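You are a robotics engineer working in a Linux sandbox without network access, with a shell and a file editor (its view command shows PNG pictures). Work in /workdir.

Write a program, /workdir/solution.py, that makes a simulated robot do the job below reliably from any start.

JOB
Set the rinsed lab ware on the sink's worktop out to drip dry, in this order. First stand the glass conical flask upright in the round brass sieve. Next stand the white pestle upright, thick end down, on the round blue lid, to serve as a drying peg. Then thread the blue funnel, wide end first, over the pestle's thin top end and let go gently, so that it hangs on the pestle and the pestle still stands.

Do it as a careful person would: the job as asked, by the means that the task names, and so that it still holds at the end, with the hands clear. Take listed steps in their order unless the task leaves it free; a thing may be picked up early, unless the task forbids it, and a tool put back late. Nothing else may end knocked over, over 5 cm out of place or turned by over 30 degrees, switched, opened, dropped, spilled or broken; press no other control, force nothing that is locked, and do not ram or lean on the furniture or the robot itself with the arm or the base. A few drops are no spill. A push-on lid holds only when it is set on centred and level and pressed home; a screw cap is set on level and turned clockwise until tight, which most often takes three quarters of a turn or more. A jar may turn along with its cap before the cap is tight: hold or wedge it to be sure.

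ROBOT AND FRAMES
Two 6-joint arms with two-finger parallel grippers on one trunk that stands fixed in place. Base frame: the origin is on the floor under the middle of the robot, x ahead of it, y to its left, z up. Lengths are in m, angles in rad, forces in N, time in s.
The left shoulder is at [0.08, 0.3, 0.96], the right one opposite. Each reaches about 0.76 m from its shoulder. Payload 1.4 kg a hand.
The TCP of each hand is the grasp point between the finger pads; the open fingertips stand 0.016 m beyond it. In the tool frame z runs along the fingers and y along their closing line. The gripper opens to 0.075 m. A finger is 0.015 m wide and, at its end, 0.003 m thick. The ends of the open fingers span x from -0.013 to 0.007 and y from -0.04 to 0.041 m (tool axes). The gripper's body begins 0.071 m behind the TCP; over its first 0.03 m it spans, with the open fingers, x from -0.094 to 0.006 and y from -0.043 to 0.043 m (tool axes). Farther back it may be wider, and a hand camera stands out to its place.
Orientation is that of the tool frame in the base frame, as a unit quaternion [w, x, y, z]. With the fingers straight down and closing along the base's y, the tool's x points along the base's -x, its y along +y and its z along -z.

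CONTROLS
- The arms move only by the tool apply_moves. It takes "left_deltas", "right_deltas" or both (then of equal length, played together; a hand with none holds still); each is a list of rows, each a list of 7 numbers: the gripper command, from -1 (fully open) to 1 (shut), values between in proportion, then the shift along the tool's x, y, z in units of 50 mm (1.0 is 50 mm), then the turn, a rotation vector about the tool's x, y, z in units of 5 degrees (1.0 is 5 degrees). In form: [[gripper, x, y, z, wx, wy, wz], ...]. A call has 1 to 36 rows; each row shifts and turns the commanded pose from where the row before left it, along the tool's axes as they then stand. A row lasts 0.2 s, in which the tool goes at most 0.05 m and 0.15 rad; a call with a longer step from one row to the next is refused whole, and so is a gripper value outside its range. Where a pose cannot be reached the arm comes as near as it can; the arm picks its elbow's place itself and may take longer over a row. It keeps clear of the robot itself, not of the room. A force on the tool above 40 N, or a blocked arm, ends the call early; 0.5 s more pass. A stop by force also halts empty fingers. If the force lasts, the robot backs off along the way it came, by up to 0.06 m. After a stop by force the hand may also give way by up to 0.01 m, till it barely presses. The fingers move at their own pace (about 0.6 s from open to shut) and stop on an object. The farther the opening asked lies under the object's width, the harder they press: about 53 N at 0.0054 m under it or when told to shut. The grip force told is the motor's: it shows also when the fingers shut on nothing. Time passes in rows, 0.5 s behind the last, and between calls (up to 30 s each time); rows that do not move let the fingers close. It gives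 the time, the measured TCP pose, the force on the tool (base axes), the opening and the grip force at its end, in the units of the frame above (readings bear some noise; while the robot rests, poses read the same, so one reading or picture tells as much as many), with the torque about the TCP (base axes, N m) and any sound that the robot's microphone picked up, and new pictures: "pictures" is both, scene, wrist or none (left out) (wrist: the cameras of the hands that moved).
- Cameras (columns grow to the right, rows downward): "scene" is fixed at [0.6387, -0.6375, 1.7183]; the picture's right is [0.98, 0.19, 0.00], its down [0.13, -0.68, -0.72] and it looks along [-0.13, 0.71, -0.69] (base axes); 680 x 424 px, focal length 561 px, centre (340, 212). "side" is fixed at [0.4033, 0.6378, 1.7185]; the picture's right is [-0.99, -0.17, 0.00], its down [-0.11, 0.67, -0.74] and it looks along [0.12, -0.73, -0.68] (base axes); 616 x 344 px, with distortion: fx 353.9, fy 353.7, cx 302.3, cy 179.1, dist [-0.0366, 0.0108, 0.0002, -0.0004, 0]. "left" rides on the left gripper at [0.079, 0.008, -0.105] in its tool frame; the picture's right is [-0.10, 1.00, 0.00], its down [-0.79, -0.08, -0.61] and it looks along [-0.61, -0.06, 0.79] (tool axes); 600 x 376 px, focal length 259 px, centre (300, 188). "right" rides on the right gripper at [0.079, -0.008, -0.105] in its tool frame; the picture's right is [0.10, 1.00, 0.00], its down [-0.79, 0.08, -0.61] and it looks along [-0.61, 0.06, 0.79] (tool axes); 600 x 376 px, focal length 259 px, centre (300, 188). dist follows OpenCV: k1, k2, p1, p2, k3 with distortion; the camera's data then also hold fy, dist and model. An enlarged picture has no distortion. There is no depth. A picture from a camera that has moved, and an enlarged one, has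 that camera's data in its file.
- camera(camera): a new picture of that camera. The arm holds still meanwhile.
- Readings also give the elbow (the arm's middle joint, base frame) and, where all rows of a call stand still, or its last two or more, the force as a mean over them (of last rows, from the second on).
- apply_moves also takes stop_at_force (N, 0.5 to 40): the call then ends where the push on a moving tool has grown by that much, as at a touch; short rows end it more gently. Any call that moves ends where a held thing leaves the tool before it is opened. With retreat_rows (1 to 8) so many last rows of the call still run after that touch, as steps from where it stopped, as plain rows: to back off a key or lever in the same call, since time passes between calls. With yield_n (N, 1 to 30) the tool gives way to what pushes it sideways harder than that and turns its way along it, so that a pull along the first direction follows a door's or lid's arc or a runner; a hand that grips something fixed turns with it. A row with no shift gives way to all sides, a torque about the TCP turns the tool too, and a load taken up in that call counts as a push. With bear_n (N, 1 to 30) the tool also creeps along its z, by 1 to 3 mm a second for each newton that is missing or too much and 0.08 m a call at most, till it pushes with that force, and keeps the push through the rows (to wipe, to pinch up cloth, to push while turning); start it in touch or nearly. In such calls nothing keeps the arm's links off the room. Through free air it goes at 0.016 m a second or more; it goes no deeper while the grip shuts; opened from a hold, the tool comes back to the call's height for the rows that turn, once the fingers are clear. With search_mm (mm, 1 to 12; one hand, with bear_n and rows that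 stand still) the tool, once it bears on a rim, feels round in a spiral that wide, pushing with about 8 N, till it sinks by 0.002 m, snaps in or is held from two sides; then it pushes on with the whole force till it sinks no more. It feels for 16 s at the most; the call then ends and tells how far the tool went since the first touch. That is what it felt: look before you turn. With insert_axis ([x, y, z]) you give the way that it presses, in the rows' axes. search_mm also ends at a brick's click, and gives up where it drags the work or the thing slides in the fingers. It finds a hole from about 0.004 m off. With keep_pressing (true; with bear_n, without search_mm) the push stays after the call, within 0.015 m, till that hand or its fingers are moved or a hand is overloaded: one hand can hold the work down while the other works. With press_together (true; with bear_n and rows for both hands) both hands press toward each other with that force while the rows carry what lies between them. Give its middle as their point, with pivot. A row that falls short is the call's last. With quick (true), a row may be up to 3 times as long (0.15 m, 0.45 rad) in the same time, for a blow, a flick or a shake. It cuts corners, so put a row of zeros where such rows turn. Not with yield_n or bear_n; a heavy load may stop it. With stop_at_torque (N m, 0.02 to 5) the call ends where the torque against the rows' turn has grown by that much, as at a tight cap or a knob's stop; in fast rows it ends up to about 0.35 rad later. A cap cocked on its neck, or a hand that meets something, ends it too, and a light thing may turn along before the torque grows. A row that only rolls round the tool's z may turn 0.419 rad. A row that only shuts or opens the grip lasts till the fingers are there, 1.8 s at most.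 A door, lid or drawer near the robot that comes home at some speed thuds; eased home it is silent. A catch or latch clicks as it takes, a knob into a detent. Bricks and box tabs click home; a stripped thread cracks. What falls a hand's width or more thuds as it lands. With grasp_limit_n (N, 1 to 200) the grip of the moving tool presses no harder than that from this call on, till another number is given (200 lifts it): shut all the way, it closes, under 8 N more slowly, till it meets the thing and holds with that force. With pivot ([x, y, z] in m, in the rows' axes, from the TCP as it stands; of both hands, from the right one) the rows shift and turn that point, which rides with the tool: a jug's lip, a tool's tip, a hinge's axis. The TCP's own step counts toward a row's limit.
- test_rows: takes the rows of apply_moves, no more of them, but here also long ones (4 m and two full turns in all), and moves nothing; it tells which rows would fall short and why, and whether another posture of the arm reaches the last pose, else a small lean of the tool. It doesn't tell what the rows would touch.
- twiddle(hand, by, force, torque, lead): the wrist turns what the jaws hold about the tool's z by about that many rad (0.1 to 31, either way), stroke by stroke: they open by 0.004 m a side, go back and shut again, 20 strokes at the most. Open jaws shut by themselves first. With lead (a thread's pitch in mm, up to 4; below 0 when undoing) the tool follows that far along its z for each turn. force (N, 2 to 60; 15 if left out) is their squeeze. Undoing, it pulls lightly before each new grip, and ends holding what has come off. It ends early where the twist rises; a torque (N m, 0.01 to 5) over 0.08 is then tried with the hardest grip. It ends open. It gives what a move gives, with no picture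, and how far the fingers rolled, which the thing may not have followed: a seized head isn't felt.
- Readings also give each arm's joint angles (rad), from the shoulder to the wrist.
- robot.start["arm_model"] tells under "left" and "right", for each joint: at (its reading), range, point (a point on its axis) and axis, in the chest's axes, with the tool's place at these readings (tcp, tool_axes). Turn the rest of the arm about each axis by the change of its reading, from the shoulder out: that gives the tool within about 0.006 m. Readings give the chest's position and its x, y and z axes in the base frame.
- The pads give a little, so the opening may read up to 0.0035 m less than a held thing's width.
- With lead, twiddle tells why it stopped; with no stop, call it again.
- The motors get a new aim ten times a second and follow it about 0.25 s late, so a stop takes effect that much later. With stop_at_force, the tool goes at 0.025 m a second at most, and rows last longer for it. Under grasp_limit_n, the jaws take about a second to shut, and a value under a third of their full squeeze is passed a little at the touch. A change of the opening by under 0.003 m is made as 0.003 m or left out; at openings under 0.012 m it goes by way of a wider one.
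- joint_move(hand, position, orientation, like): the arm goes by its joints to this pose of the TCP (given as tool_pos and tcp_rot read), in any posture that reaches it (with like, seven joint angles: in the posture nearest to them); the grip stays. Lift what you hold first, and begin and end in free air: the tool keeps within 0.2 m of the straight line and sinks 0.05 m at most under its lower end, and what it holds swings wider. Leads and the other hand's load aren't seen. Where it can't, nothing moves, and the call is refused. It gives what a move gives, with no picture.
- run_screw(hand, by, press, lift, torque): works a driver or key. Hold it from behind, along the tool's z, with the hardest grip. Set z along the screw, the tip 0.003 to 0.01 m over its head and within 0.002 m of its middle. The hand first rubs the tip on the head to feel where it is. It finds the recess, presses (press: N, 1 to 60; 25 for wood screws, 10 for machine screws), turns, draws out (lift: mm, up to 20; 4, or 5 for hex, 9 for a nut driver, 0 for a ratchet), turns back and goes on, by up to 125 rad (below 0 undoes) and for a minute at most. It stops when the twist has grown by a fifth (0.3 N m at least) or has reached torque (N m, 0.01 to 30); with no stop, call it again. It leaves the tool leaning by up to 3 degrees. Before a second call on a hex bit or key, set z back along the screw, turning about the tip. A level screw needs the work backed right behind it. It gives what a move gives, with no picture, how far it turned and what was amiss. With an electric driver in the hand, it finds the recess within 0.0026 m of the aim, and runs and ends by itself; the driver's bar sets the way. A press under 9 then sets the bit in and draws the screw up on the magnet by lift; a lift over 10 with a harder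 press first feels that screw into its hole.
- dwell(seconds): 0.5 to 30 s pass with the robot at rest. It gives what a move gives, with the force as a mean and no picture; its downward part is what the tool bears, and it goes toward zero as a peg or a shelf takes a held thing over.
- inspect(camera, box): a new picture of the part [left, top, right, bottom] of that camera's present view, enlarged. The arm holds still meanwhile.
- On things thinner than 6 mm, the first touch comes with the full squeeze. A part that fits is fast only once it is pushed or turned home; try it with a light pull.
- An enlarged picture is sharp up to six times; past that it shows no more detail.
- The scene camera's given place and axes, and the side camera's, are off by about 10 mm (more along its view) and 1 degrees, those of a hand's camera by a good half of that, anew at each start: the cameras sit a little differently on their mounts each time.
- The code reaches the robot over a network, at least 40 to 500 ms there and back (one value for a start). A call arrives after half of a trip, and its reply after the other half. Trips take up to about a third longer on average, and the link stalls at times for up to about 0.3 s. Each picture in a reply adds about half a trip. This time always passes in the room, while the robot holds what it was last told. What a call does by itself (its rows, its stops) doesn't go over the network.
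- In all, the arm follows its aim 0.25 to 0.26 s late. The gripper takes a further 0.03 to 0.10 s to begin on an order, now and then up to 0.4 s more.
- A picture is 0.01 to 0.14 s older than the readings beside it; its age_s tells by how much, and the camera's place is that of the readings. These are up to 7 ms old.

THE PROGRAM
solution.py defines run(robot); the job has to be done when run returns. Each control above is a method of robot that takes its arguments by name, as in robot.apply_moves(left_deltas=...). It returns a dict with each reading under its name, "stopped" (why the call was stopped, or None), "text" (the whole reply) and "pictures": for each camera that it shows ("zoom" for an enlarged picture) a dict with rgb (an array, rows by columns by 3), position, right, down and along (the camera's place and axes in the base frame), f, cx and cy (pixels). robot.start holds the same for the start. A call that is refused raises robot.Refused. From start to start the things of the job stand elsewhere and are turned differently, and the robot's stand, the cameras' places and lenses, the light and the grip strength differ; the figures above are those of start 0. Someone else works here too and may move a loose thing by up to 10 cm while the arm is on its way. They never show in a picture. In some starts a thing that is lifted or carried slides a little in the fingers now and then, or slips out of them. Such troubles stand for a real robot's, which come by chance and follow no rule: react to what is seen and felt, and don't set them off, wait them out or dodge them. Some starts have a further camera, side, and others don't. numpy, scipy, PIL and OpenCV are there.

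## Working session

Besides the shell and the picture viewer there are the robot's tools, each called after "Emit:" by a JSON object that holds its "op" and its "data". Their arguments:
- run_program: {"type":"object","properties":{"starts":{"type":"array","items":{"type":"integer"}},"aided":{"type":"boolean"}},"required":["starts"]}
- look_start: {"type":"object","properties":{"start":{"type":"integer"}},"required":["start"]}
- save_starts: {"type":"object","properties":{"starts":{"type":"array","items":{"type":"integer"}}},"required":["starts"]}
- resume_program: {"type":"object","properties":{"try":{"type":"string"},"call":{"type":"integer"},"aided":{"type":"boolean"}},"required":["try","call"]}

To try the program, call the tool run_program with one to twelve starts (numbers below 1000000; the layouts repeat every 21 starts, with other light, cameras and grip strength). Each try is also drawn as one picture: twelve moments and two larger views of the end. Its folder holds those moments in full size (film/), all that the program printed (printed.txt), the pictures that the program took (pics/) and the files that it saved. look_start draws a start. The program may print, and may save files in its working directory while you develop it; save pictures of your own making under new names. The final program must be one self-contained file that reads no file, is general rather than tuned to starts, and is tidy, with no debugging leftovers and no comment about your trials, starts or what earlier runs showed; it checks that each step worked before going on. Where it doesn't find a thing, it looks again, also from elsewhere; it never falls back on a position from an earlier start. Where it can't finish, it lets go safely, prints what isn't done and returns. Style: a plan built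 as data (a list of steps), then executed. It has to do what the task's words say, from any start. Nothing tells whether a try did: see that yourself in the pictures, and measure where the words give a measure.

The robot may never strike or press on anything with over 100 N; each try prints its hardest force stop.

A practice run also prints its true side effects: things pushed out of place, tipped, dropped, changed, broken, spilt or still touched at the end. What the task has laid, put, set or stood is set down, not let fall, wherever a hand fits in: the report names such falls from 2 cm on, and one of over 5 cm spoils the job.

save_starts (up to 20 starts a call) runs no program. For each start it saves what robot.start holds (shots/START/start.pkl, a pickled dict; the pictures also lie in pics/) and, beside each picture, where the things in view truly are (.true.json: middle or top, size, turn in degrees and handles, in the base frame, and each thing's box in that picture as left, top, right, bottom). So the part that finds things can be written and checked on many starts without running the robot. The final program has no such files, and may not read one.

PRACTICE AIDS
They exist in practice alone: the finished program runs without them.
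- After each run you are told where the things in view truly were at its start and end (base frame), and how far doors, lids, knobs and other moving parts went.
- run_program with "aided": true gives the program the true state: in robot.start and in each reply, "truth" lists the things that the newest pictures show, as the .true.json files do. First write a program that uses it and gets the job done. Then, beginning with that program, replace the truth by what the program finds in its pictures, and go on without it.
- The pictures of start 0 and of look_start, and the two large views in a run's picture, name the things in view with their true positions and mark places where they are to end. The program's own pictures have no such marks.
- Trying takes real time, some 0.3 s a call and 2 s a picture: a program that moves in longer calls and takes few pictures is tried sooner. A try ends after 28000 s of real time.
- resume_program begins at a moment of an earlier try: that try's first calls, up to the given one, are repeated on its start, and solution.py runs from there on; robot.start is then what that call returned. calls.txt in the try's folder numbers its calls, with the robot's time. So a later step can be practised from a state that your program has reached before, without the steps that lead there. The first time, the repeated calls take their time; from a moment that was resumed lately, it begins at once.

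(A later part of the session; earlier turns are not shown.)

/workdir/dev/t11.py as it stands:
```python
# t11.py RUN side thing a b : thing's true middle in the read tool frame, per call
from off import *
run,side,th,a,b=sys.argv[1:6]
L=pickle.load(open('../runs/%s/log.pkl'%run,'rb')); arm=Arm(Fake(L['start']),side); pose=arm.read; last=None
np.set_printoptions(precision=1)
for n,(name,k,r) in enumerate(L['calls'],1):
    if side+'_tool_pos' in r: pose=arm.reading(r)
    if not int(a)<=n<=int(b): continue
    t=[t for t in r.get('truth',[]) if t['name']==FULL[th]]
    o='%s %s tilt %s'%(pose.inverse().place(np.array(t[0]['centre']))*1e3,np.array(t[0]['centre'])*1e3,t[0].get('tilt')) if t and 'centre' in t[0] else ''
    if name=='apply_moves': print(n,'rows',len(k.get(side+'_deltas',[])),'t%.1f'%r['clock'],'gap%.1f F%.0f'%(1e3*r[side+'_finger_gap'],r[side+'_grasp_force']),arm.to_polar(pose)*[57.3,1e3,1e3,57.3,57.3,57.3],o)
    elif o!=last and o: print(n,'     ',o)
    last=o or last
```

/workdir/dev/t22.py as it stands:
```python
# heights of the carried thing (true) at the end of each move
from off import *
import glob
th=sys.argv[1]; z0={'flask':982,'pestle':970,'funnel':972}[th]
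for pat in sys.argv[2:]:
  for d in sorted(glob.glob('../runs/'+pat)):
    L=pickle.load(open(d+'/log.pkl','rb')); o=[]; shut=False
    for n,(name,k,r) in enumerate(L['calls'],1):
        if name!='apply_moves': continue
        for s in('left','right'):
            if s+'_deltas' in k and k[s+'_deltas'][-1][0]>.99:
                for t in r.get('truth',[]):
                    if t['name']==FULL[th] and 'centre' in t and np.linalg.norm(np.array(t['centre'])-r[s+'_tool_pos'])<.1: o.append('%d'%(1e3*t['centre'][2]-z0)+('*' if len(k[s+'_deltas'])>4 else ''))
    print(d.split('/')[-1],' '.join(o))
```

Emit:
{"op": "run_program", "data": {"starts": [45,52,62,54,68,76,1,63,51,66,80,81], "aided": true}}

```text
start 45: the program ran to its end; ended at 304 s after 233 calls; force stops 0; side effects: none; picture: runs/031_start45/film.png
truly, at the start (base frame, m): conical flask middle [0.773, 0.102, 0.982], turned 68.0 degrees; test sieve middle [0.572, 0.192, 0.937], turned -95.0 degrees; porcelain pestle middle [0.731, -0.077, 0.97], turned -95.0 degrees; quicklime tub lid middle [0.593, -0.03, 0.916], turned -180.0 degrees; funnel middle [0.568, -0.208, 0.972], turned 44.0 degrees
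truly, at the end (base frame, m): conical flask middle [0.541, 0.197, 0.994], turned 37.0 degrees; test sieve middle [0.572, 0.192, 0.937], turned -95.0 degrees; porcelain pestle middle [0.594, -0.03, 0.974], turned -86.0 degrees; quicklime tub lid middle [0.593, -0.03, 0.916], turned 180.0 degrees; funnel middle [0.598, -0.02, 1.026], turned 68.0 degrees
truly, parts that move: lime remover bottle trigger turns from 0 (shut) to 20 (open) degrees: -0 at the start, -0 to -0 on the way, -0 at the end

start 52: the program ran to its end; ended at 196 s after 216 calls; force stops 0; side effects: none; picture: runs/031_start52/film.png
truly, at the start (base frame, m): conical flask middle [0.831, 0.216, 0.982], turned 99.0 degrees; test sieve middle [0.721, 0.396, 0.937], turned 135.0 degrees; porcelain pestle middle [0.747, 0.096, 0.97], turned 139.0 degrees; quicklime tub lid middle [0.561, 0.25, 0.916], turned -128.0 degrees; funnel middle [0.512, 0.034, 0.972], turned 123.0 degrees; lime remover bottle middle [0.736, -0.128, 1.045], turned 135.0 degrees; cupboard door middle [0.493, 0.3, 0.515], turned to 0.0 degrees (shut 0.0, open 94.0)
truly, at the end (base frame, m): conical flask middle [0.694, 0.395, 0.994], turned 114.0 degrees; test sieve middle [0.721, 0.396, 0.937], turned 135.0 degrees; porcelain pestle middle [0.564, 0.252, 0.974], turned 149.0 degrees; quicklime tub lid middle [0.562, 0.249, 0.916], turned -128.0 degrees; funnel middle [0.556, 0.257, 1.026], turned 152.0 degrees
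truly, parts that move: cupboard door turns from 0 (shut) to 94 (open) degrees: 0 at the start, 0 to 0 on the way, 0 at the end; lime remover bottle trigger turns from 0 (shut) to 20 (open) degrees: -0 at the start, -0 to -0 on the way, -0 at the end; tap lever turns from 0 (shut) to 40 (open) degrees: -0 at the start, -0 to -0 on the way, -0 at the end; tap spout turns from 0 (shut) to 60 (open) degrees: 0 at the start, 0 to 0 on the way, 0 at the end

start 62: the program ran to its end; ended at 227 s after 247 calls; force stops 0; side effects: none; picture: runs/031_start62/film.png
truly, at the start (base frame, m): conical flask middle [0.805, 0.15, 0.982], turned 113.0 degrees; test sieve middle [0.749, 0.352, 0.937], turned -127.0 degrees; porcelain pestle middle [0.517, -0.054, 0.97], turned -177.0 degrees; quicklime tub lid middle [0.546, 0.256, 0.916], turned 131.0 degrees; funnel middle [0.448, 0.058, 0.972], turned -23.0 degrees; lime remover bottle middle [0.682, -0.181, 1.045], turned 135.0 degrees; lime remover bottle trigger middle [0.708, -0.207, 1.135], turned to -0.0 degrees (shut 0.0, open 20.0); cupboard door middle [0.493, 0.3, 0.515], turned to 0.0 degrees (shut 0.0, open 94.0)
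truly, at the end (base frame, m): conical flask middle [0.739, 0.354, 0.994], turned 128.0 degrees; test sieve middle [0.749, 0.352, 0.937], turned -127.0 degrees; porcelain pestle middle [0.551, 0.257, 0.974], turned -162.0 degrees; quicklime tub lid middle [0.548, 0.255, 0.916], turned 131.0 degrees; funnel middle [0.561, 0.258, 1.026], turned 5.0 degrees
truly, parts that move: lime remover bottle trigger turns from 0 (shut) to 20 (open) degrees: -0 at the start, -0 to -0 on the way, -0 at the end; cupboard door turns from 0 (shut) to 94 (open) degrees: 0 at the start, 0 to 0 on the way, 0 at the end; tap lever turns from 0 (shut) to 40 (open) degrees: -0 at the start, -0 to -0 on the way, -0 at the end

start 54: the program ran to its end; ended at 315 s after 314 calls; force stops 0; side effects: none; picture: runs/031_start54/film.png
truly, at the start (base frame, m): conical flask middle [0.828, -0.218, 0.982], turned 117.0 degrees; test sieve middle [0.76, 0.094, 0.935], turned 89.0 degrees; porcelain pestle middle [0.599, -0.257, 0.97], turned -158.0 degrees; quicklime tub lid middle [0.541, -0.05, 0.916], turned -33.0 degrees; funnel middle [0.467, -0.197, 0.972], turned 135.0 degrees
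truly, at the end (base frame, m): conical flask middle [0.748, 0.099, 0.992], turned 137.0 degrees; test sieve middle [0.76, 0.094, 0.935], turned 89.0 degrees; porcelain pestle middle [0.543, -0.049, 0.974], turned -155.0 degrees; quicklime tub lid middle [0.542, -0.05, 0.916], turned -33.0 degrees; funnel middle [0.535, -0.044, 1.026], turned 150.0 degrees
truly, parts that move: lime remover bottle trigger turns from 0 (shut) to 20 (open) degrees: -0 at the start, -0 to -0 on the way, -0 at the end

start 68: the program ran to its end; ended at 261 s after 281 calls; force stops 0; side effects: conical flask tipped; conical flask was dropped, not set down; conical flask was let fall 7 cm into its place; picture: runs/031_start68/film.png
truly, at the start (base frame, m): conical flask middle [0.807, 0.125, 0.982], turned -48.0 degrees; test sieve middle [0.618, 0.28, 0.937], turned 2.0 degrees; porcelain pestle middle [0.792, -0.116, 0.97], turned 104.0 degrees; quicklime tub lid middle [0.628, 0.081, 0.916], turned 178.0 degrees; funnel middle [0.604, -0.086, 0.972], turned -171.0 degrees
truly, at the end (base frame, m): conical flask middle [0.809, 0.252, 0.94], turned -8.0 degrees; test sieve middle [0.618, 0.28, 0.937], turned 2.0 degrees; porcelain pestle middle [0.792, -0.116, 0.97], turned 104.0 degrees; quicklime tub lid middle [0.628, 0.081, 0.916], turned 178.0 degrees; funnel middle [0.604, -0.086, 0.972], turned -171.0 degrees
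truly, parts that move: lime remover bottle trigger turns from 0 (shut) to 20 (open) degrees: -0 at the start, -0 to -0 on the way, -0 at the end
the left arm stopped: stopped in row 7 (left hand): the held thing left the tool; the commanded pose is now the measured one
the flask has moved
the flask has moved
not found standing: flask
not found standing: flask
not found standing: flask
not found standing: flask
Not done: stand the flask upright in the sieve
Not done: stand the pestle upright on the lid
Not done: hang the funnel on the pestle

start 76: the program ran to its end; ended at 307 s after 265 calls; force stops 0; side effects: none; picture: runs/031_start76/film.png
truly, at the start (base frame, m): conical flask middle [0.775, 0.184, 0.982], turned -162.0 degrees; test sieve middle [0.716, 0.486, 0.935], turned 135.0 degrees; porcelain pestle middle [0.618, 0.106, 0.97], turned -143.0 degrees; quicklime tub lid middle [0.602, 0.319, 0.916], turned -143.0 degrees; funnel middle [0.44, 0.248, 0.972], turned -125.0 degrees
truly, at the end (base frame, m): conical flask middle [0.702, 0.48, 0.992], turned -137.0 degrees; test sieve middle [0.716, 0.486, 0.935], turned 135.0 degrees; porcelain pestle middle [0.603, 0.317, 0.974], turned -132.0 degrees; quicklime tub lid middle [0.603, 0.318, 0.916], turned -143.0 degrees; funnel middle [0.599, 0.308, 1.025], turned -117.0 degrees
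truly, parts that move: lime remover bottle trigger turns from 0 (shut) to 20 (open) degrees: -0 at the start, -0 to -0 on the way, -0 at the end

start 1: the program ran to its end; ended at 270 s after 251 calls; force stops 0; side effects: none; picture: runs/031_start1/film.png
truly, at the start (base frame, m): conical flask middle [0.773, 0.002, 0.982], turned -46.0 degrees; test sieve middle [0.628, 0.234, 0.937], turned -96.0 degrees; porcelain pestle middle [0.636, -0.119, 0.97], turned 56.0 degrees; quicklime tub lid middle [0.515, 0.021, 0.916], turned 174.0 degrees; funnel middle [0.508, -0.172, 0.972], turned -73.0 degrees
truly, at the end (base frame, m): conical flask middle [0.599, 0.235, 0.994], turned -27.0 degrees; test sieve middle [0.628, 0.234, 0.937], turned -96.0 degrees; porcelain pestle middle [0.516, 0.022, 0.974], turned 56.0 degrees; quicklime tub lid middle [0.516, 0.022, 0.916], turned 174.0 degrees; funnel middle [0.521, 0.014, 1.026], turned -56.0 degrees
truly, parts that move: lime remover bottle trigger turns from 0 (shut) to 20 (open) degrees: -0 at the start, -0 to -0 on the way, -0 at the end
the funnel has moved

start 63: the program ran to its end; ended at 252 s after 243 calls; force stops 0; side effects: none; picture: runs/031_start63/film.png
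truly, at the start (base frame, m): conical flask middle [0.734, 0.037, 0.982], turned 56.0 degrees; test sieve middle [0.552, 0.2, 0.935], turned -180.0 degrees; porcelain pestle middle [0.714, -0.201, 0.97], turned -6.0 degrees; quicklime tub lid middle [0.5, 0.006, 0.916], turned 175.0 degrees; funnel middle [0.666, -0.101, 0.972], turned -5.0 degrees
truly, at the end (base frame, m): conical flask middle [0.54, 0.205, 0.992], turned 42.0 degrees; test sieve middle [0.552, 0.2, 0.935], turned 180.0 degrees; porcelain pestle middle [0.501, 0.007, 0.974], turned 23.0 degrees; quicklime tub lid middle [0.501, 0.007, 0.916], turned 175.0 degrees; funnel middle [0.511, 0.009, 1.026], turned 11.0 degrees
truly, parts that move: lime remover bottle trigger turns from 0 (shut) to 20 (open) degrees: -0 at the start, -0 to -0 on the way, -0 at the end

start 51: the program ran to its end; ended at 417 s after 298 calls; force stops 0; side effects: none; picture: runs/031_start51/film.png
truly, at the start (base frame, m): conical flask middle [0.789, -0.137, 0.982], turned -117.0 degrees; test sieve middle [0.757, 0.141, 0.935], turned -53.0 degrees; porcelain pestle middle [0.646, -0.233, 0.97], turned -64.0 degrees; quicklime tub lid middle [0.606, -0.002, 0.916], turned 135.0 degrees; funnel middle [0.464, -0.084, 0.972], turned -59.0 degrees; lime remover bottle middle [0.748, -0.398, 1.045], turned 135.0 degrees
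truly, at the end (base frame, m): conical flask middle [0.743, 0.146, 0.992], turned -77.0 degrees; test sieve middle [0.757, 0.141, 0.935], turned -53.0 degrees; porcelain pestle middle [0.613, -0.005, 0.974], turned -21.0 degrees; quicklime tub lid middle [0.606, -0.002, 0.916], turned 135.0 degrees; funnel middle [0.618, -0.014, 1.026], turned -60.0 degrees
truly, parts that move: lime remover bottle trigger turns from 0 (shut) to 20 (open) degrees: -0 at the start, -0 to -0 on the way, -0 at the end

start 66: the program ran to its end; ended at 296 s after 248 calls; force stops 0; side effects: none; picture: runs/031_start66/film.png
truly, at the start (base frame, m): conical flask middle [0.773, 0.102, 0.982], turned 68.0 degrees; test sieve middle [0.572, 0.192, 0.937], turned -95.0 degrees; porcelain pestle middle [0.731, -0.077, 0.97], turned -95.0 degrees; quicklime tub lid middle [0.593, -0.03, 0.916], turned -180.0 degrees; funnel middle [0.568, -0.208, 0.972], turned 44.0 degrees
truly, at the end (base frame, m): conical flask middle [0.558, 0.193, 0.994], turned 41.0 degrees; test sieve middle [0.572, 0.192, 0.937], turned -95.0 degrees; porcelain pestle middle [0.595, -0.029, 0.974], turned -86.0 degrees; quicklime tub lid middle [0.594, -0.03, 0.916], turned 180.0 degrees; funnel middle [0.6, -0.02, 1.026], turned 63.0 degrees
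truly, parts that move: lime remover bottle trigger turns from 0 (shut) to 20 (open) degrees: -0 at the start, -0 to -0 on the way, -0 at the end

start 80: the program ran to its end; ended at 245 s after 245 calls; force stops 0; side effects: none; picture: runs/031_start80/film.png
truly, at the start (base frame, m): conical flask middle [0.781, -0.223, 0.982], turned 44.0 degrees; test sieve middle [0.755, 0.053, 0.937], turned 40.0 degrees; porcelain pestle middle [0.554, -0.248, 0.97], turned 54.0 degrees; quicklime tub lid middle [0.586, -0.063, 0.916], turned 135.0 degrees; funnel middle [0.437, -0.172, 0.972], turned -92.0 degrees
truly, at the end (base frame, m): conical flask middle [0.729, 0.038, 0.994], turned 57.0 degrees; test sieve middle [0.755, 0.053, 0.937], turned 40.0 degrees; porcelain pestle middle [0.588, -0.061, 0.974], turned 52.0 degrees; quicklime tub lid middle [0.588, -0.062, 0.916], turned 135.0 degrees; funnel middle [0.589, -0.071, 1.026], turned -88.0 degrees
truly, parts that move: lime remover bottle trigger turns from 0 (shut) to 20 (open) degrees: -0 at the start, -0 to -0 on the way, -0 at the end
the flask has moved

start 81: the program ran to its end; ended at 430 s after 334 calls; force stops 0; side effects: none; picture: runs/031_start81/film.png
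truly, at the start (base frame, m): conical flask middle [0.752, 0.172, 0.982], turned 172.0 degrees; test sieve middle [0.512, 0.207, 0.935], turned -88.0 degrees; porcelain pestle middle [0.747, -0.075, 0.97], turned -135.0 degrees; quicklime tub lid middle [0.539, 0.02, 0.916], turned -180.0 degrees; funnel middle [0.516, -0.155, 0.972], turned 172.0 degrees
truly, at the end (base frame, m): conical flask middle [0.5, 0.21, 0.992], turned -141.0 degrees; test sieve middle [0.512, 0.207, 0.935], turned -88.0 degrees; porcelain pestle middle [0.539, 0.021, 0.974], turned -102.0 degrees; quicklime tub lid middle [0.539, 0.02, 0.916], turned -180.0 degrees; funnel middle [0.53, 0.02, 1.025], turned -169.0 degrees
truly, parts that move: tap lever turns from 0 (shut) to 40 (open) degrees: -0 at the start, -0 to -0 on the way, -0 at the end; tap spout turns from 0 (shut) to 60 (open) degrees: 0 at the start, 0 to 0 on the way, 0 at the end; lime remover bottle trigger turns from 0 (shut) to 20 (open) degrees: -0 at the start, -0 to -0 on the way, -0 at the end
the flask hangs by its very top: taking it anew
the right arm stopped: stopped in row 11 (right hand): the held thing left the tool; the commanded pose is now the measured one
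```

```bash
cd /workdir; python dev/sum.py '031*' | cut -c1-900; cd dev; python t22.py flask '031*'; python t22.py pestle '031*'
```

```text
== 031_start1
24 flask left r0.773 pitch-8 [132. 8.7] yaw0 | 100 TRUE MOVE funnel [28. 11. 0.] tilt 0 to [533.1 -151.4 972.] hands [449, 265] | 108 TROUBLE the funnel has moved | 177 TRUE MOVE pestle [3. 2. -1.] tilt 0 to [516. 22. 974.] hands [343, 18] | 251 END sim 268 real 716 cpu 43 pics 143
== 031_start45
24 flask left r0.745 pitch14 [116. 14.] yaw0 | 233 END sim 302 real 668 cpu 39 pics 139
== 031_start51
24 flask right r0.753 pitch-4 [132. 3.3] yaw0 | 55 PLACE flask None gap35.4 [0.1 126.6 4.7] cost31 | 87 flask left r0.706 pitch8 [116. -2.] yaw0 | 298 END sim 415 real 944 cpu 73 pics 175
== 031_start52
24 flask left r0.772 pitch-4 [124. 14.] yaw0 | 216 END sim 195 real 520 cpu 36 pics 132
== 031_start54
24 flask right r0.774 pitch0 [124. 14.] yaw10 | 55 PLACE flask None gap34.7 [-0.6 123.7 15.] cost35 | 89 flask left r0.708 pitch8 [116. -2.] yaw-10 | 314 END sim 314 real 827 cpu 85 pics 180
== 031_start62
24 flask left r0.760 pitch0 [124. 8.7] yaw0 | 162 TRUE MOVE lid [4. -1. 0.] tilt 0 to [551. 255. 916.] hands [77, 551] | 247 END sim 226 real 594 cpu 42 pics 143
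== 031_start63
24 flask left r0.723 pitch8 [116. 3.3] yaw20 | 243 END sim 250 real 642 cpu 43 pics 145
== 031_start66
24 flask left r0.744 pitch14 [116. 14.] yaw0 | 248 END sim 294 real 692 cpu 40 pics 141
== 031_start68
24 flask left r0.777 pitch-8 [132. 8.7] yaw10 | 64 STOP held@7 None | 64 TROUBLE the left arm stopped: held@7 | 85 confirm flask False [444. -414. 910.] true [809. 252. 940.] | 95 flask left r0.501 pitch20 [116. -2.] yaw0 | 105 confirm flask False [310.3 -134.6 910.] true [809. 252. 940.] | 105 TROUBLE the flask has moved | 131 flask left r0.498 pitch20 [116. -2.] yaw0 | 141 confirm flask False [310.7 -130.4 910.] true [809. 252. 940.] | 141 TROUBLE the flask has moved | 167 confirm flask False [308. -146. 910.] true [809. 252. 940.] | 170 TROUBLE not found standing: flask | 175 confirm flask False [310.7 -130.4 910.] true [809. 252. 940.] | 198 confirm flask False [312. -126. 910.] true [809. 252. 940.] | 201 TROUBLE not found standing: flask | 206 confirm flask False [310.7 -126.4 910.] true [809. 252. 940.] | 229 confirm flask False [308. -146. 910.] true [809. 252. 940.] | 232 confir
== 031_start76
24 flask left r0.729 pitch8 [116. -2.] yaw0 | 265 END sim 305 real 729 cpu 45 pics 154
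== 031_start80
24 flask right r0.724 pitch-8 [124. 3.3] yaw20 | 34 TRUE MOVE flask [-18. -49. 0.] tilt 0 to [763. -272. 982.] hands [679, 196] | 35 TRUE MOVE flask [-4. -10. 0.] tilt 0 to [759. -282. 982.] hands [695, 128] | 36 TRUE MOVE flask [-3. -10. 0.] tilt 0 to [756. -292. 982.] hands [698, 129] | 42 TROUBLE the flask has moved | 42 flask right r0.699 pitch-8 [132. -2.] yaw10 | 161 TRUE MOVE lid [3. 2. 0.] tilt 0 to [589. -61. 916.] hands [466, 75] | 245 END sim 244 real 634 cpu 44 pics 151
== 031_start81
24 flask left r0.711 pitch4 [124. 3.3] yaw-32 | 57 PLACE flask None gap36.0 [8.6 141.4 0.2] cost28 | 82 flask left r0.713 pitch8 [116. -2.] yaw-32 | 169 STOP held@11 None | 169 TROUBLE the right arm stopped: held@11 | 334 END sim 428 real 950 cpu 52 pics 186
031_start1 1 18* 20 55* 72* 75* 73* 32* 26 18 18 13 13 13 13 13
031_start45 2 40* 36 116* 73* 71* 80* 65 69 28* 22 22 13
031_start51 1 20* 28* 30* 32* 22* 15 4 4 1 1 1 1 1 1 26* 44* 73* 87* 87* 65* 11* 11 11 15 12 11 11 11 11
031_start52 1 16* 49* 69* 68* 75* 34* 24 20 12 12 12 12 12
031_start54 1 17* 16* 20* 24* 26* 14* 10 9 11 4 1 1 1 1 1 28* 36 65* 83* 90* 67* 11* 11 12 12 34 32 24 24 11 11 11 11
031_start62 1 22* 47* 66* 66* 68* 30* 28 14 16 15 14 13 13 13
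031_start63 1 24* 59* 73* 70* 77* 72 62 66 22* 18 11 11 11 11 11
031_start66 1 47* 38 11 15 91* 63* 66* 71* 68* 32* 20 20 16 14 15 13
031_start68 1 18*
031_start76 1 40* 36 28 28* 52* 66* 67* 84* 74* 65 18* 16 16 16 12 11 11 11 11
031_start80 1 18* 28* 47* 86* 86* 88* 68* 63 61 64 14* 18 20 20 12
031_start81 1 8* 4 26* 2* 3 8 9 2 2 2 2 2 1 38* 30 59* 70* 73* 76* 64 64 65 26* 17 12 12 12 12 12
031_start1 0 38* 32 36* 36* 34* 30 30 16* 15 15 14 9 5 5 5 5 4 4 4 4 4 4 4 4
031_start45 0 34* 34* 30* 32* 26* 16 9 10 10 4 4* 4* 4 4 4 4 4 4
031_start51 0 22* 32* 38* 40* 42* 30* 30 13* 12 12 4 4* 4* 4 4 4 4 4
031_start52 0 36* 32* 32* 32* 28* 20* 9 4 4 4 4 4 4* 4 4 4 4 4
031_start54 0 22* 40* 42* 36* 42* 32 15* 12 4 4 4 4 4 4 4 4 4 4 4
031_start62 0 25* 32 40* 36* 32* 36* 32* 28 30 30 13* 9 4 4 4 4 4 4* 4 4 4 4 4 4 4 4
031_start63 0 23* 24* 19* 30* 38* 38* 32* 30 16* 7 7 5 7 11 12 10 4 4 4 4 4 4* 4 4 4 4 4 4
031_start66 0 44* 34 38* 34* 32* 27* 16 11 11 8 4 4 4 4 4* 4 4 4 4 4 4 4 4 4
031_start68 
031_start76 0 21* 28* 42* 34* 38* 38 30 30 15* 11 4 4 4 4 4 4* 4 4 4 4 4 4 4 4 4 4 4 4 4 4 4 4 4 4 4
031_start80 0 25* 40* 54* 44* 42* 29 18* 11 4 4 4 4 4 4* 4* 4 4 4 4 4
031_start81 0 0* 0 24* 26* 28* 30* 30* 32 22* 15 11 13 7 4 4* 4 4 4 4 4 4* 4 4 4 4 4 4 4 4 4 4 4 4 4 4 4 4
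```

View /workdir/runs/031_start68/film.png

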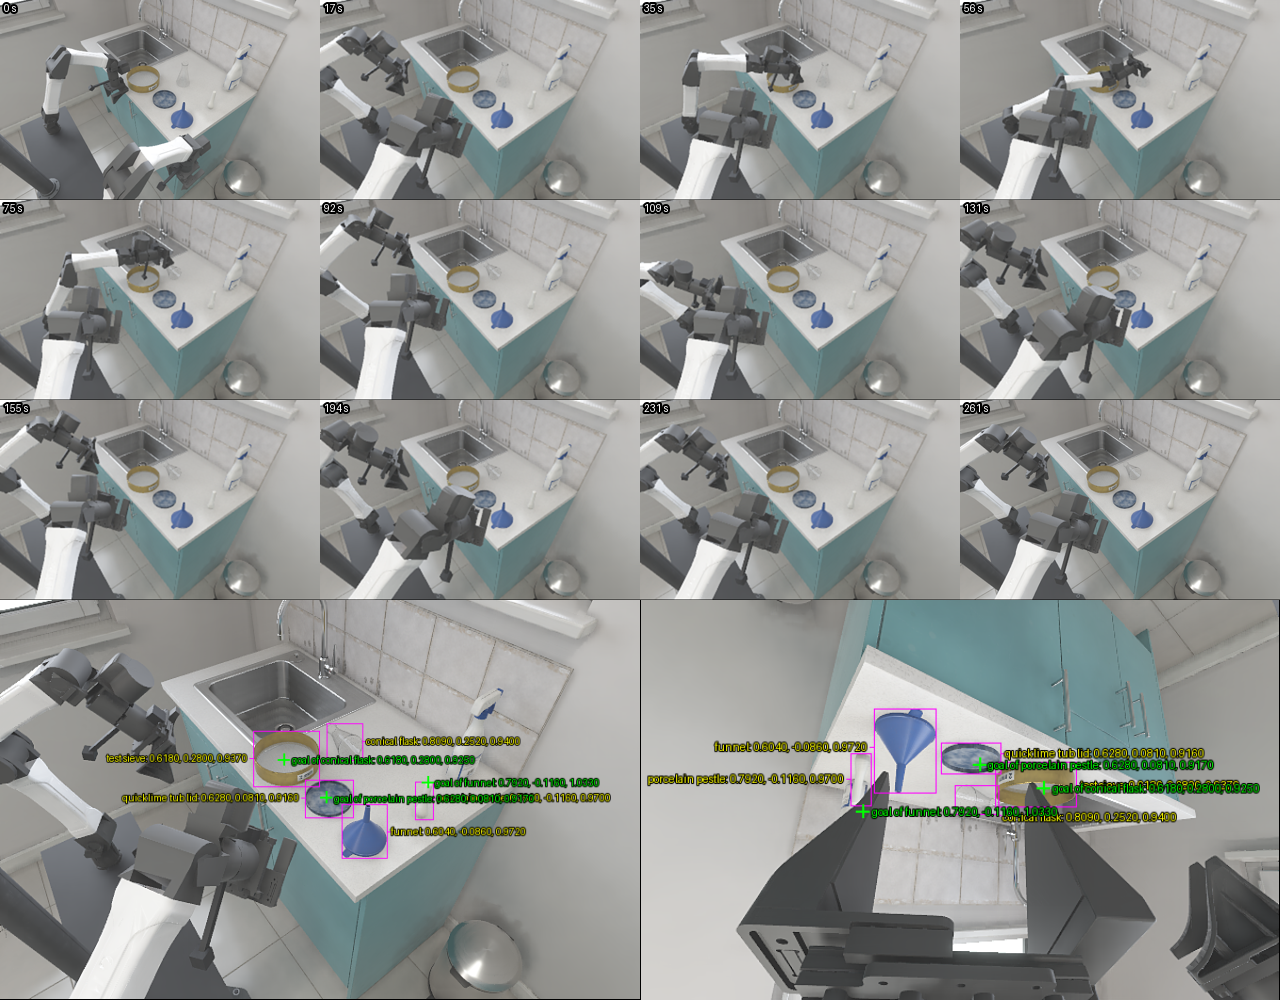

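```bash
cd /workdir/dev; python t11.py 031_start68 left flask 55 65; grep -E "PLACE" ../runs/031_start68/out.txt; python t11.py 031_start81 right pestle 163 171;  python t11.py 031_start81 left flask 50 60; python t11.py 031_start45 left flask 50 80
```

```text
55 rows 3 t58.0 gap75.0 F0 [ -13.4  761.8 1050.1   11.8   -9.5   -0.8] [68.1  3.2 -5.4] [807. 125. 982.] tilt 0
58 rows 1 t60.7 gap35.9 F50 [ -13.4  761.4 1049.7   11.6   -9.2   -0.7] [66.8  3.  -4.7] [807. 126. 983.] tilt 0
59 rows 8 t62.9 gap35.9 F50 [ -13.3  755.6 1069.5   11.6   -8.6   -0.6] [69.4  1.7 -5.9] [ 800.  127. 1000.] tilt 1
61       [68.4  1.7 -5.7] [ 800.  127. 1001.] tilt 1
63 rows 0 t65.8 gap35.9 F50 [ -13.4  755.4 1069.4   11.6   -8.6   -0.5] [68.3  2.7 -5.4] [ 800.  127. 1001.] tilt 1
64 rows 9 t69.5 gap0.0 F38 [ -13.4  710.5 1135.    11.   -11.3   -0.9] [199.7 121.7  13.6] [809. 252. 940.] tilt 99
65 rows 1 t70.6 gap6.0 F0 [ -13.4  710.4 1135.    11.   -11.1   -0.8] [199.8 121.8  14.1] [809. 252. 940.] tilt 99
 62 PLACE flask sieve gap35.9 [ -8.3 132.2   3.7] cost5
163       [50.3 -2.1 34.7] [747. -75. 970.] tilt 0
165 rows 6 t218.3 gap74.9 F0 [  18.   725.8 1020.7  -21.     8.     4.5] [50.5 -3.7  4. ] [747. -75. 970.] tilt 0
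168 rows 1 t221.2 gap17.1 F57 [  18.   726.5 1020.5  -21.     8.1    4.3] [50.4 -2.5  4.2] [748. -74. 970.] tilt 0
169 rows 11 t224.6 gap0.0 F43 [  18.   722.6 1052.6  -20.8    7.1    4.5] [81.5 -6.2 12.2] [749. -76. 970.] tilt 0
170 rows 1 t225.9 gap5.9 F0 [  18.   723.  1050.3  -20.8    6.9    4.5] [79.3 -6.1 11.3] [749. -76. 970.] tilt 0
171 rows 1 t227.4 gap74.9 F0 [  18.   723.1 1054.3  -20.8    6.6    4.7] [83.3 -6.6 11.2] [749. -76. 970.] tilt 0
50       [43.  -5.3  3.3] [752. 172. 982.] tilt 0
52 rows 1 t67.5 gap35.3 F57 [ -10.5  706.3 1022.2  -31.6    7.1    4.6] [39.  -3.   2.9] [753. 173. 983.] tilt 0
53 rows 11 t71.1 gap36.0 F57 [ -10.5  706.1 1061.1  -31.5    5.9    4.8] [70.4 -6.6  7.7] [754. 171. 990.] tilt 2
54 rows 4 t72.8 gap36.0 F57 [ -10.5  705.7 1056.8  -31.7    6.6    4.8] [70.1 -6.5  7.5] [753. 172. 986.] tilt 1
58 rows 8 t78.4 gap36.0 F57 [ -10.4  706.7 1080.   -19.9    6.8    5.2] [71.4 -4.9  7.7] [ 755.  174. 1008.] tilt 2
50 rows 3 t63.9 gap75.0 F0 [ -19.7  678.6 1054.8   36.1    5.6   -1. ] [64.6  9.6 86.4] [773. 102. 982.] tilt 0
51 rows 6 t66.1 gap75.0 F0 [ -18.4  706.2 1056.6   34.3   -2.3   -1.3] [76.2 13.4 44.9] [773. 102. 982.] tilt 0
52 rows 3 t67.6 gap75.0 F0 [ -18.1  707.1 1057.7   34.1   -2.8   -1.4] [77.5 11.1 41.4] [773. 102. 982.] tilt 0
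55 rows 5 t71.0 gap75.0 F0 [ -16.5  727.7 1050.7   32.6   -9.1   -0.8] [70.5  5.   6. ] [773. 102. 982.] tilt 0
56 rows 3 t72.6 gap75.0 F0 [ -16.5  729.1 1054.4   32.2   -9.7   -1.1] [73.9  6.2  3.4] [773. 102. 982.] tilt 0
57 rows 3 t74.0 gap75.0 F0 [ -16.5  728.7 1047.2   32.1   -9.    -0.6] [66.9  5.7  5.9] [773. 102. 982.] tilt 0
58 rows 3 t75.5 gap75.0 F0 [ -16.4  727.4 1052.5   32.1   -9.1   -0.8] [72.2  4.2  5.4] [773. 102. 982.] tilt 0
59 rows 3 t77.0 gap75.0 F0 [ -16.5  726.6 1054.5   32.1   -9.3   -0.9] [74.4  4.4  5.8] [773. 102. 982.] tilt 0
62 rows 1 t80.4 gap35.4 F50 [ -16.4  726.6 1055.4   32.1   -9.3   -1. ] [73.2  2.2  5.2] [773. 100. 984.] tilt 2
63 rows 8 t82.9 gap35.4 F50 [ -16.4  722.9 1094.7   32.2  -10.2   -1.4] [74.3  4.5  2.7] [ 768.  103. 1022.] tilt 2
64 rows 4 t84.6 gap35.4 F50 [ -16.5  723.4 1090.5   32.1  -10.    -1.2] [74.2  4.5  4. ] [ 769.  102. 1018.] tilt 2
68 rows 0 t88.6 gap35.4 F50 [ -16.4  723.6 1090.3   32.1  -10.    -1.2] [74.   4.9  3.7] [ 769.  103. 1018.] tilt 2
69 rows 9 t92.3 gap35.2 F49 [ -15.8  670.4 1132.1   25.   -10.6   -1.2] [38.5 -3.  19.9] [ 732.  118. 1098.] tilt 4
70       [57.8 -1.3 14.4] [ 730.  119. 1078.] tilt 3
71       [76.9  1.5  8.1] [ 727.  121. 1058.] tilt 2
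72 rows 7 t96.3 gap35.2 F48 [ -14.2  604.8 1129.5   11.4   -9.6   -1.5] [76.8  3.7  8. ] [ 667.  152. 1055.] tilt 1
75 rows 8 t100.4 gap35.2 F48 [ -12.9  527.4 1126.8    0.6   -8.6   -2.7] [75.4  6.1  6.5] [ 592.  181. 1053.] tilt 4
78 rows 6 t104.2 gap35.2 F48 [ -12.4  477.6 1135.8   -0.1  -10.9   -1.7] [76.3  6.   6.9] [ 548.  197. 1062.] tilt 2
```

```bash
cd /workdir; python dev/rp.py 031_start68 58 64 0 3 0
```

```text
(no output)
```

Emit:
{"op": "resume_program", "data": {"try": "031_start68", "call": 57}}

```text
start 68: the program ran to its end; ended at 68 s after 4 calls; force stops 0; side effects: conical flask was let fall 3 cm into its place; picture: runs/032_start68/film.png
truly, at the start (base frame, m): conical flask middle [0.807, 0.125, 0.982], turned -48.0 degrees; test sieve middle [0.618, 0.28, 0.937], turned 2.0 degrees; porcelain pestle middle [0.792, -0.116, 0.97], turned 104.0 degrees; quicklime tub lid middle [0.628, 0.081, 0.916], turned 178.0 degrees; funnel middle [0.604, -0.086, 0.972], turned -171.0 degrees
truly, at the end (base frame, m): conical flask middle [0.778, 0.137, 0.982], turned -52.0 degrees; test sieve middle [0.618, 0.28, 0.937], turned 2.0 degrees; porcelain pestle middle [0.792, -0.116, 0.97], turned 104.0 degrees; quicklime tub lid middle [0.628, 0.081, 0.916], turned 178.0 degrees; funnel middle [0.604, -0.086, 0.972], turned -171.0 degrees; lime remover bottle middle [1.011, -0.075, 1.045], turned 180.0 degrees; lime remover bottle trigger middle [1.047, -0.075, 1.135], turned to -0.0 degrees (shut 0.0, open 20.0)
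truly, parts that move: lime remover bottle trigger turns from 0 (shut) to 20 (open) degrees: -0 at the start, -0 to -0 on the way, -0 at the end
1 [0.8007, 0.1232, 1.0503] 0.0362 19.8 
8 [0.795, 0.1256, 1.0692] 0.0362 19.8 
9 [0.7514, 0.1352, 1.1371] 0.0326 0.1 stopped in row 7
```

```bash
cd /workdir; python dev/rp.py 031_start68 58 64 10 0 0
```

```text
(no output)
```

Emit:
{"op": "resume_program", "data": {"try": "031_start68", "call": 57}}

```text
start 68: the program ran to its end; ended at 73 s after 5 calls; force stops 0; side effects: conical flask is still touched; picture: runs/033_start68/film.png
truly, at the start (base frame, m): conical flask middle [0.807, 0.125, 0.982], turned -48.0 degrees; test sieve middle [0.618, 0.28, 0.937], turned 2.0 degrees; porcelain pestle middle [0.792, -0.116, 0.97], turned 104.0 degrees; quicklime tub lid middle [0.628, 0.081, 0.916], turned 178.0 degrees; funnel middle [0.604, -0.086, 0.972], turned -171.0 degrees
truly, at the end (base frame, m): conical flask middle [0.716, 0.167, 1.066], turned -49.0 degrees; test sieve middle [0.618, 0.28, 0.937], turned 2.0 degrees; porcelain pestle middle [0.792, -0.116, 0.97], turned 104.0 degrees; quicklime tub lid middle [0.628, 0.081, 0.916], turned 178.0 degrees; funnel middle [0.604, -0.086, 0.972], turned -171.0 degrees; lime remover bottle middle [1.011, -0.075, 1.045], turned 180.0 degrees; lime remover bottle trigger middle [1.047, -0.075, 1.135], turned to -0.0 degrees (shut 0.0, open 20.0)
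truly, parts that move: lime remover bottle trigger turns from 0 (shut) to 20 (open) degrees: -0 at the start, -0 to -0 on the way, -0 at the end
1 [0.8005, 0.1236, 1.0536] 0.0364 10.2 
8 [0.7947, 0.1264, 1.0756] 0.0364 9.9 
9 [0.7384, 0.1529, 1.1156] 0.0364 10.0 
9 [0.712, 0.168, 1.1373] 0.0364 11.0
```

```bash
cd /workdir; python dev/rp.py 031_start68 58 64 0 0 0
```

```text
(no output)
```

Emit:
{"op": "resume_program", "data": {"try": "031_start68", "call": 57}}

```text
start 68: the program ran to its end; ended at 71 s after 5 calls; force stops 0; side effects: conical flask is still touched; picture: runs/034_start68/film.png
truly, at the start (base frame, m): conical flask middle [0.807, 0.125, 0.982], turned -48.0 degrees; test sieve middle [0.618, 0.28, 0.937], turned 2.0 degrees; porcelain pestle middle [0.792, -0.116, 0.97], turned 104.0 degrees; quicklime tub lid middle [0.628, 0.081, 0.916], turned 178.0 degrees; funnel middle [0.604, -0.086, 0.972], turned -171.0 degrees
truly, at the end (base frame, m): conical flask middle [0.715, 0.167, 1.07], turned -49.0 degrees; test sieve middle [0.618, 0.28, 0.937], turned 2.0 degrees; porcelain pestle middle [0.792, -0.116, 0.97], turned 104.0 degrees; quicklime tub lid middle [0.628, 0.081, 0.916], turned 178.0 degrees; funnel middle [0.604, -0.086, 0.972], turned -171.0 degrees; lime remover bottle middle [1.011, -0.075, 1.045], turned 180.0 degrees; lime remover bottle trigger middle [1.047, -0.075, 1.135], turned to -0.0 degrees (shut 0.0, open 20.0)
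truly, parts that move: lime remover bottle trigger turns from 0 (shut) to 20 (open) degrees: -0 at the start, -0 to -0 on the way, -0 at the end
1 [0.8007, 0.1235, 1.0505] 0.0359 49.7 
8 [0.7947, 0.1257, 1.07] 0.0359 49.4 
9 [0.7385, 0.1534, 1.1139] 0.0359 49.5 
9 [0.7116, 0.1679, 1.1372] 0.0359 50.5
```

```bash
cd /workdir; python dev/rp.py 016_start62 56 61 0 3 0
```

```text
(no output)
```

Emit:
{"op": "resume_program", "data": {"try": "016_start62", "call": 55}}

```text
start 62: the program ran to its end; ended at 57 s after 4 calls; force stops 0; side effects: conical flask tipped; conical flask was dropped, not set down; conical flask was let fall 10 cm into its place; picture: runs/035_start62/film.png
truly, at the start (base frame, m): conical flask middle [0.805, 0.15, 0.982], turned 113.0 degrees; test sieve middle [0.749, 0.352, 0.937], turned -127.0 degrees; porcelain pestle middle [0.517, -0.054, 0.97], turned -177.0 degrees; quicklime tub lid middle [0.546, 0.256, 0.916], turned 131.0 degrees; funnel middle [0.448, 0.058, 0.972], turned -23.0 degrees; lime remover bottle middle [0.682, -0.181, 1.045], turned 135.0 degrees; lime remover bottle trigger middle [0.708, -0.207, 1.135], turned to -0.0 degrees (shut 0.0, open 20.0); cupboard door middle [0.493, 0.3, 0.515], turned to 0.0 degrees (shut 0.0, open 94.0)
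truly, at the end (base frame, m): conical flask middle [0.792, 0.116, 0.94], turned -159.0 degrees; test sieve middle [0.749, 0.352, 0.937], turned -127.0 degrees; porcelain pestle middle [0.517, -0.054, 0.97], turned -177.0 degrees; quicklime tub lid middle [0.546, 0.256, 0.916], turned 131.0 degrees; funnel middle [0.448, 0.058, 0.972], turned -23.0 degrees; lime remover bottle middle [0.682, -0.181, 1.045], turned 135.0 degrees; lime remover bottle trigger middle [0.708, -0.207, 1.135], turned to -0.0 degrees (shut 0.0, open 20.0)
truly, parts that move: lime remover bottle trigger turns from 0 (shut) to 20 (open) degrees: -0 at the start, -0 to -0 on the way, -0 at the end; cupboard door turns from 0 (shut) to 94 (open) degrees: 0 at the start, 0 to 0 on the way, 0 at the end; tap lever turns from 0 (shut) to 40 (open) degrees: -0 at the start, -0 to -0 on the way, -0 at the end
1 [0.8021, 0.154, 1.0359] 0.0363 28.5 
9 [0.7972, 0.155, 1.0688] 0.0363 28.7 
9 [0.7664, 0.2287, 1.1275] 0.0335 0.1 stopped in row 9
```

Emit:
{"op": "resume_program", "data": {"try": "016_start62", "call": 55}}

```text
start 62: the program ran to its end; ended at 59 s after 5 calls; force stops 0; side effects: conical flask is still touched; picture: runs/036_start62/film.png
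truly, at the start (base frame, m): conical flask middle [0.805, 0.15, 0.982], turned 113.0 degrees; test sieve middle [0.749, 0.352, 0.937], turned -127.0 degrees; porcelain pestle middle [0.517, -0.054, 0.97], turned -177.0 degrees; quicklime tub lid middle [0.546, 0.256, 0.916], turned 131.0 degrees; funnel middle [0.448, 0.058, 0.972], turned -23.0 degrees; lime remover bottle middle [0.682, -0.181, 1.045], turned 135.0 degrees; lime remover bottle trigger middle [0.708, -0.207, 1.135], turned to -0.0 degrees (shut 0.0, open 20.0); cupboard door middle [0.493, 0.3, 0.515], turned to 0.0 degrees (shut 0.0, open 94.0)
truly, at the end (base frame, m): conical flask middle [0.748, 0.264, 1.087], turned 122.0 degrees; test sieve middle [0.749, 0.352, 0.937], turned -127.0 degrees; porcelain pestle middle [0.517, -0.054, 0.97], turned -177.0 degrees; quicklime tub lid middle [0.546, 0.256, 0.916], turned 131.0 degrees; funnel middle [0.448, 0.058, 0.972], turned -23.0 degrees
truly, parts that move: lime remover bottle trigger turns from 0 (shut) to 20 (open) degrees: -0 at the start, -0 to -0 on the way, -0 at the end; cupboard door turns from 0 (shut) to 94 (open) degrees: 0 at the start, 0 to 0 on the way, 0 at the end; tap lever turns from 0 (shut) to 40 (open) degrees: -0 at the start, -0 to -0 on the way, -0 at the end
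1 [0.8018, 0.154, 1.036] 0.0363 28.2 
9 [0.7976, 0.1555, 1.0645] 0.0363 28.1 
9 [0.7663, 0.2303, 1.1143] 0.0363 28.9 
9 [0.7465, 0.2688, 1.1409] 0.0363 28.5
```

```bash
cd /workdir; python dev/rp.py 031_start68 58 64 0 3.3 0
```

```text
(no output)
```

Emit:
{"op": "resume_program", "data": {"try": "031_start68", "call": 57}}

```text
start 68: the program ran to its end; ended at 67 s after 4 calls; force stops 0; side effects: conical flask was let fall 3 cm into its place; picture: runs/037_start68/film.png
truly, at the start (base frame, m): conical flask middle [0.807, 0.125, 0.982], turned -48.0 degrees; test sieve middle [0.618, 0.28, 0.937], turned 2.0 degrees; porcelain pestle middle [0.792, -0.116, 0.97], turned 104.0 degrees; quicklime tub lid middle [0.628, 0.081, 0.916], turned 178.0 degrees; funnel middle [0.604, -0.086, 0.972], turned -171.0 degrees
truly, at the end (base frame, m): conical flask middle [0.784, 0.142, 0.982], turned -48.0 degrees; test sieve middle [0.618, 0.28, 0.937], turned 2.0 degrees; porcelain pestle middle [0.792, -0.116, 0.97], turned 104.0 degrees; quicklime tub lid middle [0.628, 0.081, 0.916], turned 178.0 degrees; funnel middle [0.604, -0.086, 0.972], turned -171.0 degrees; lime remover bottle middle [1.011, -0.075, 1.045], turned 180.0 degrees; lime remover bottle trigger middle [1.047, -0.075, 1.135], turned to -0.0 degrees (shut 0.0, open 20.0)
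truly, parts that move: lime remover bottle trigger turns from 0 (shut) to 20 (open) degrees: -0 at the start, -0 to -0 on the way, -0 at the end
1 [0.8009, 0.1231, 1.0502] 0.0361 24.5 
8 [0.795, 0.1259, 1.0694] 0.0361 24.7 
9 [0.7626, 0.1281, 1.1345] 0.0323 0.0 stopped in row 6
```

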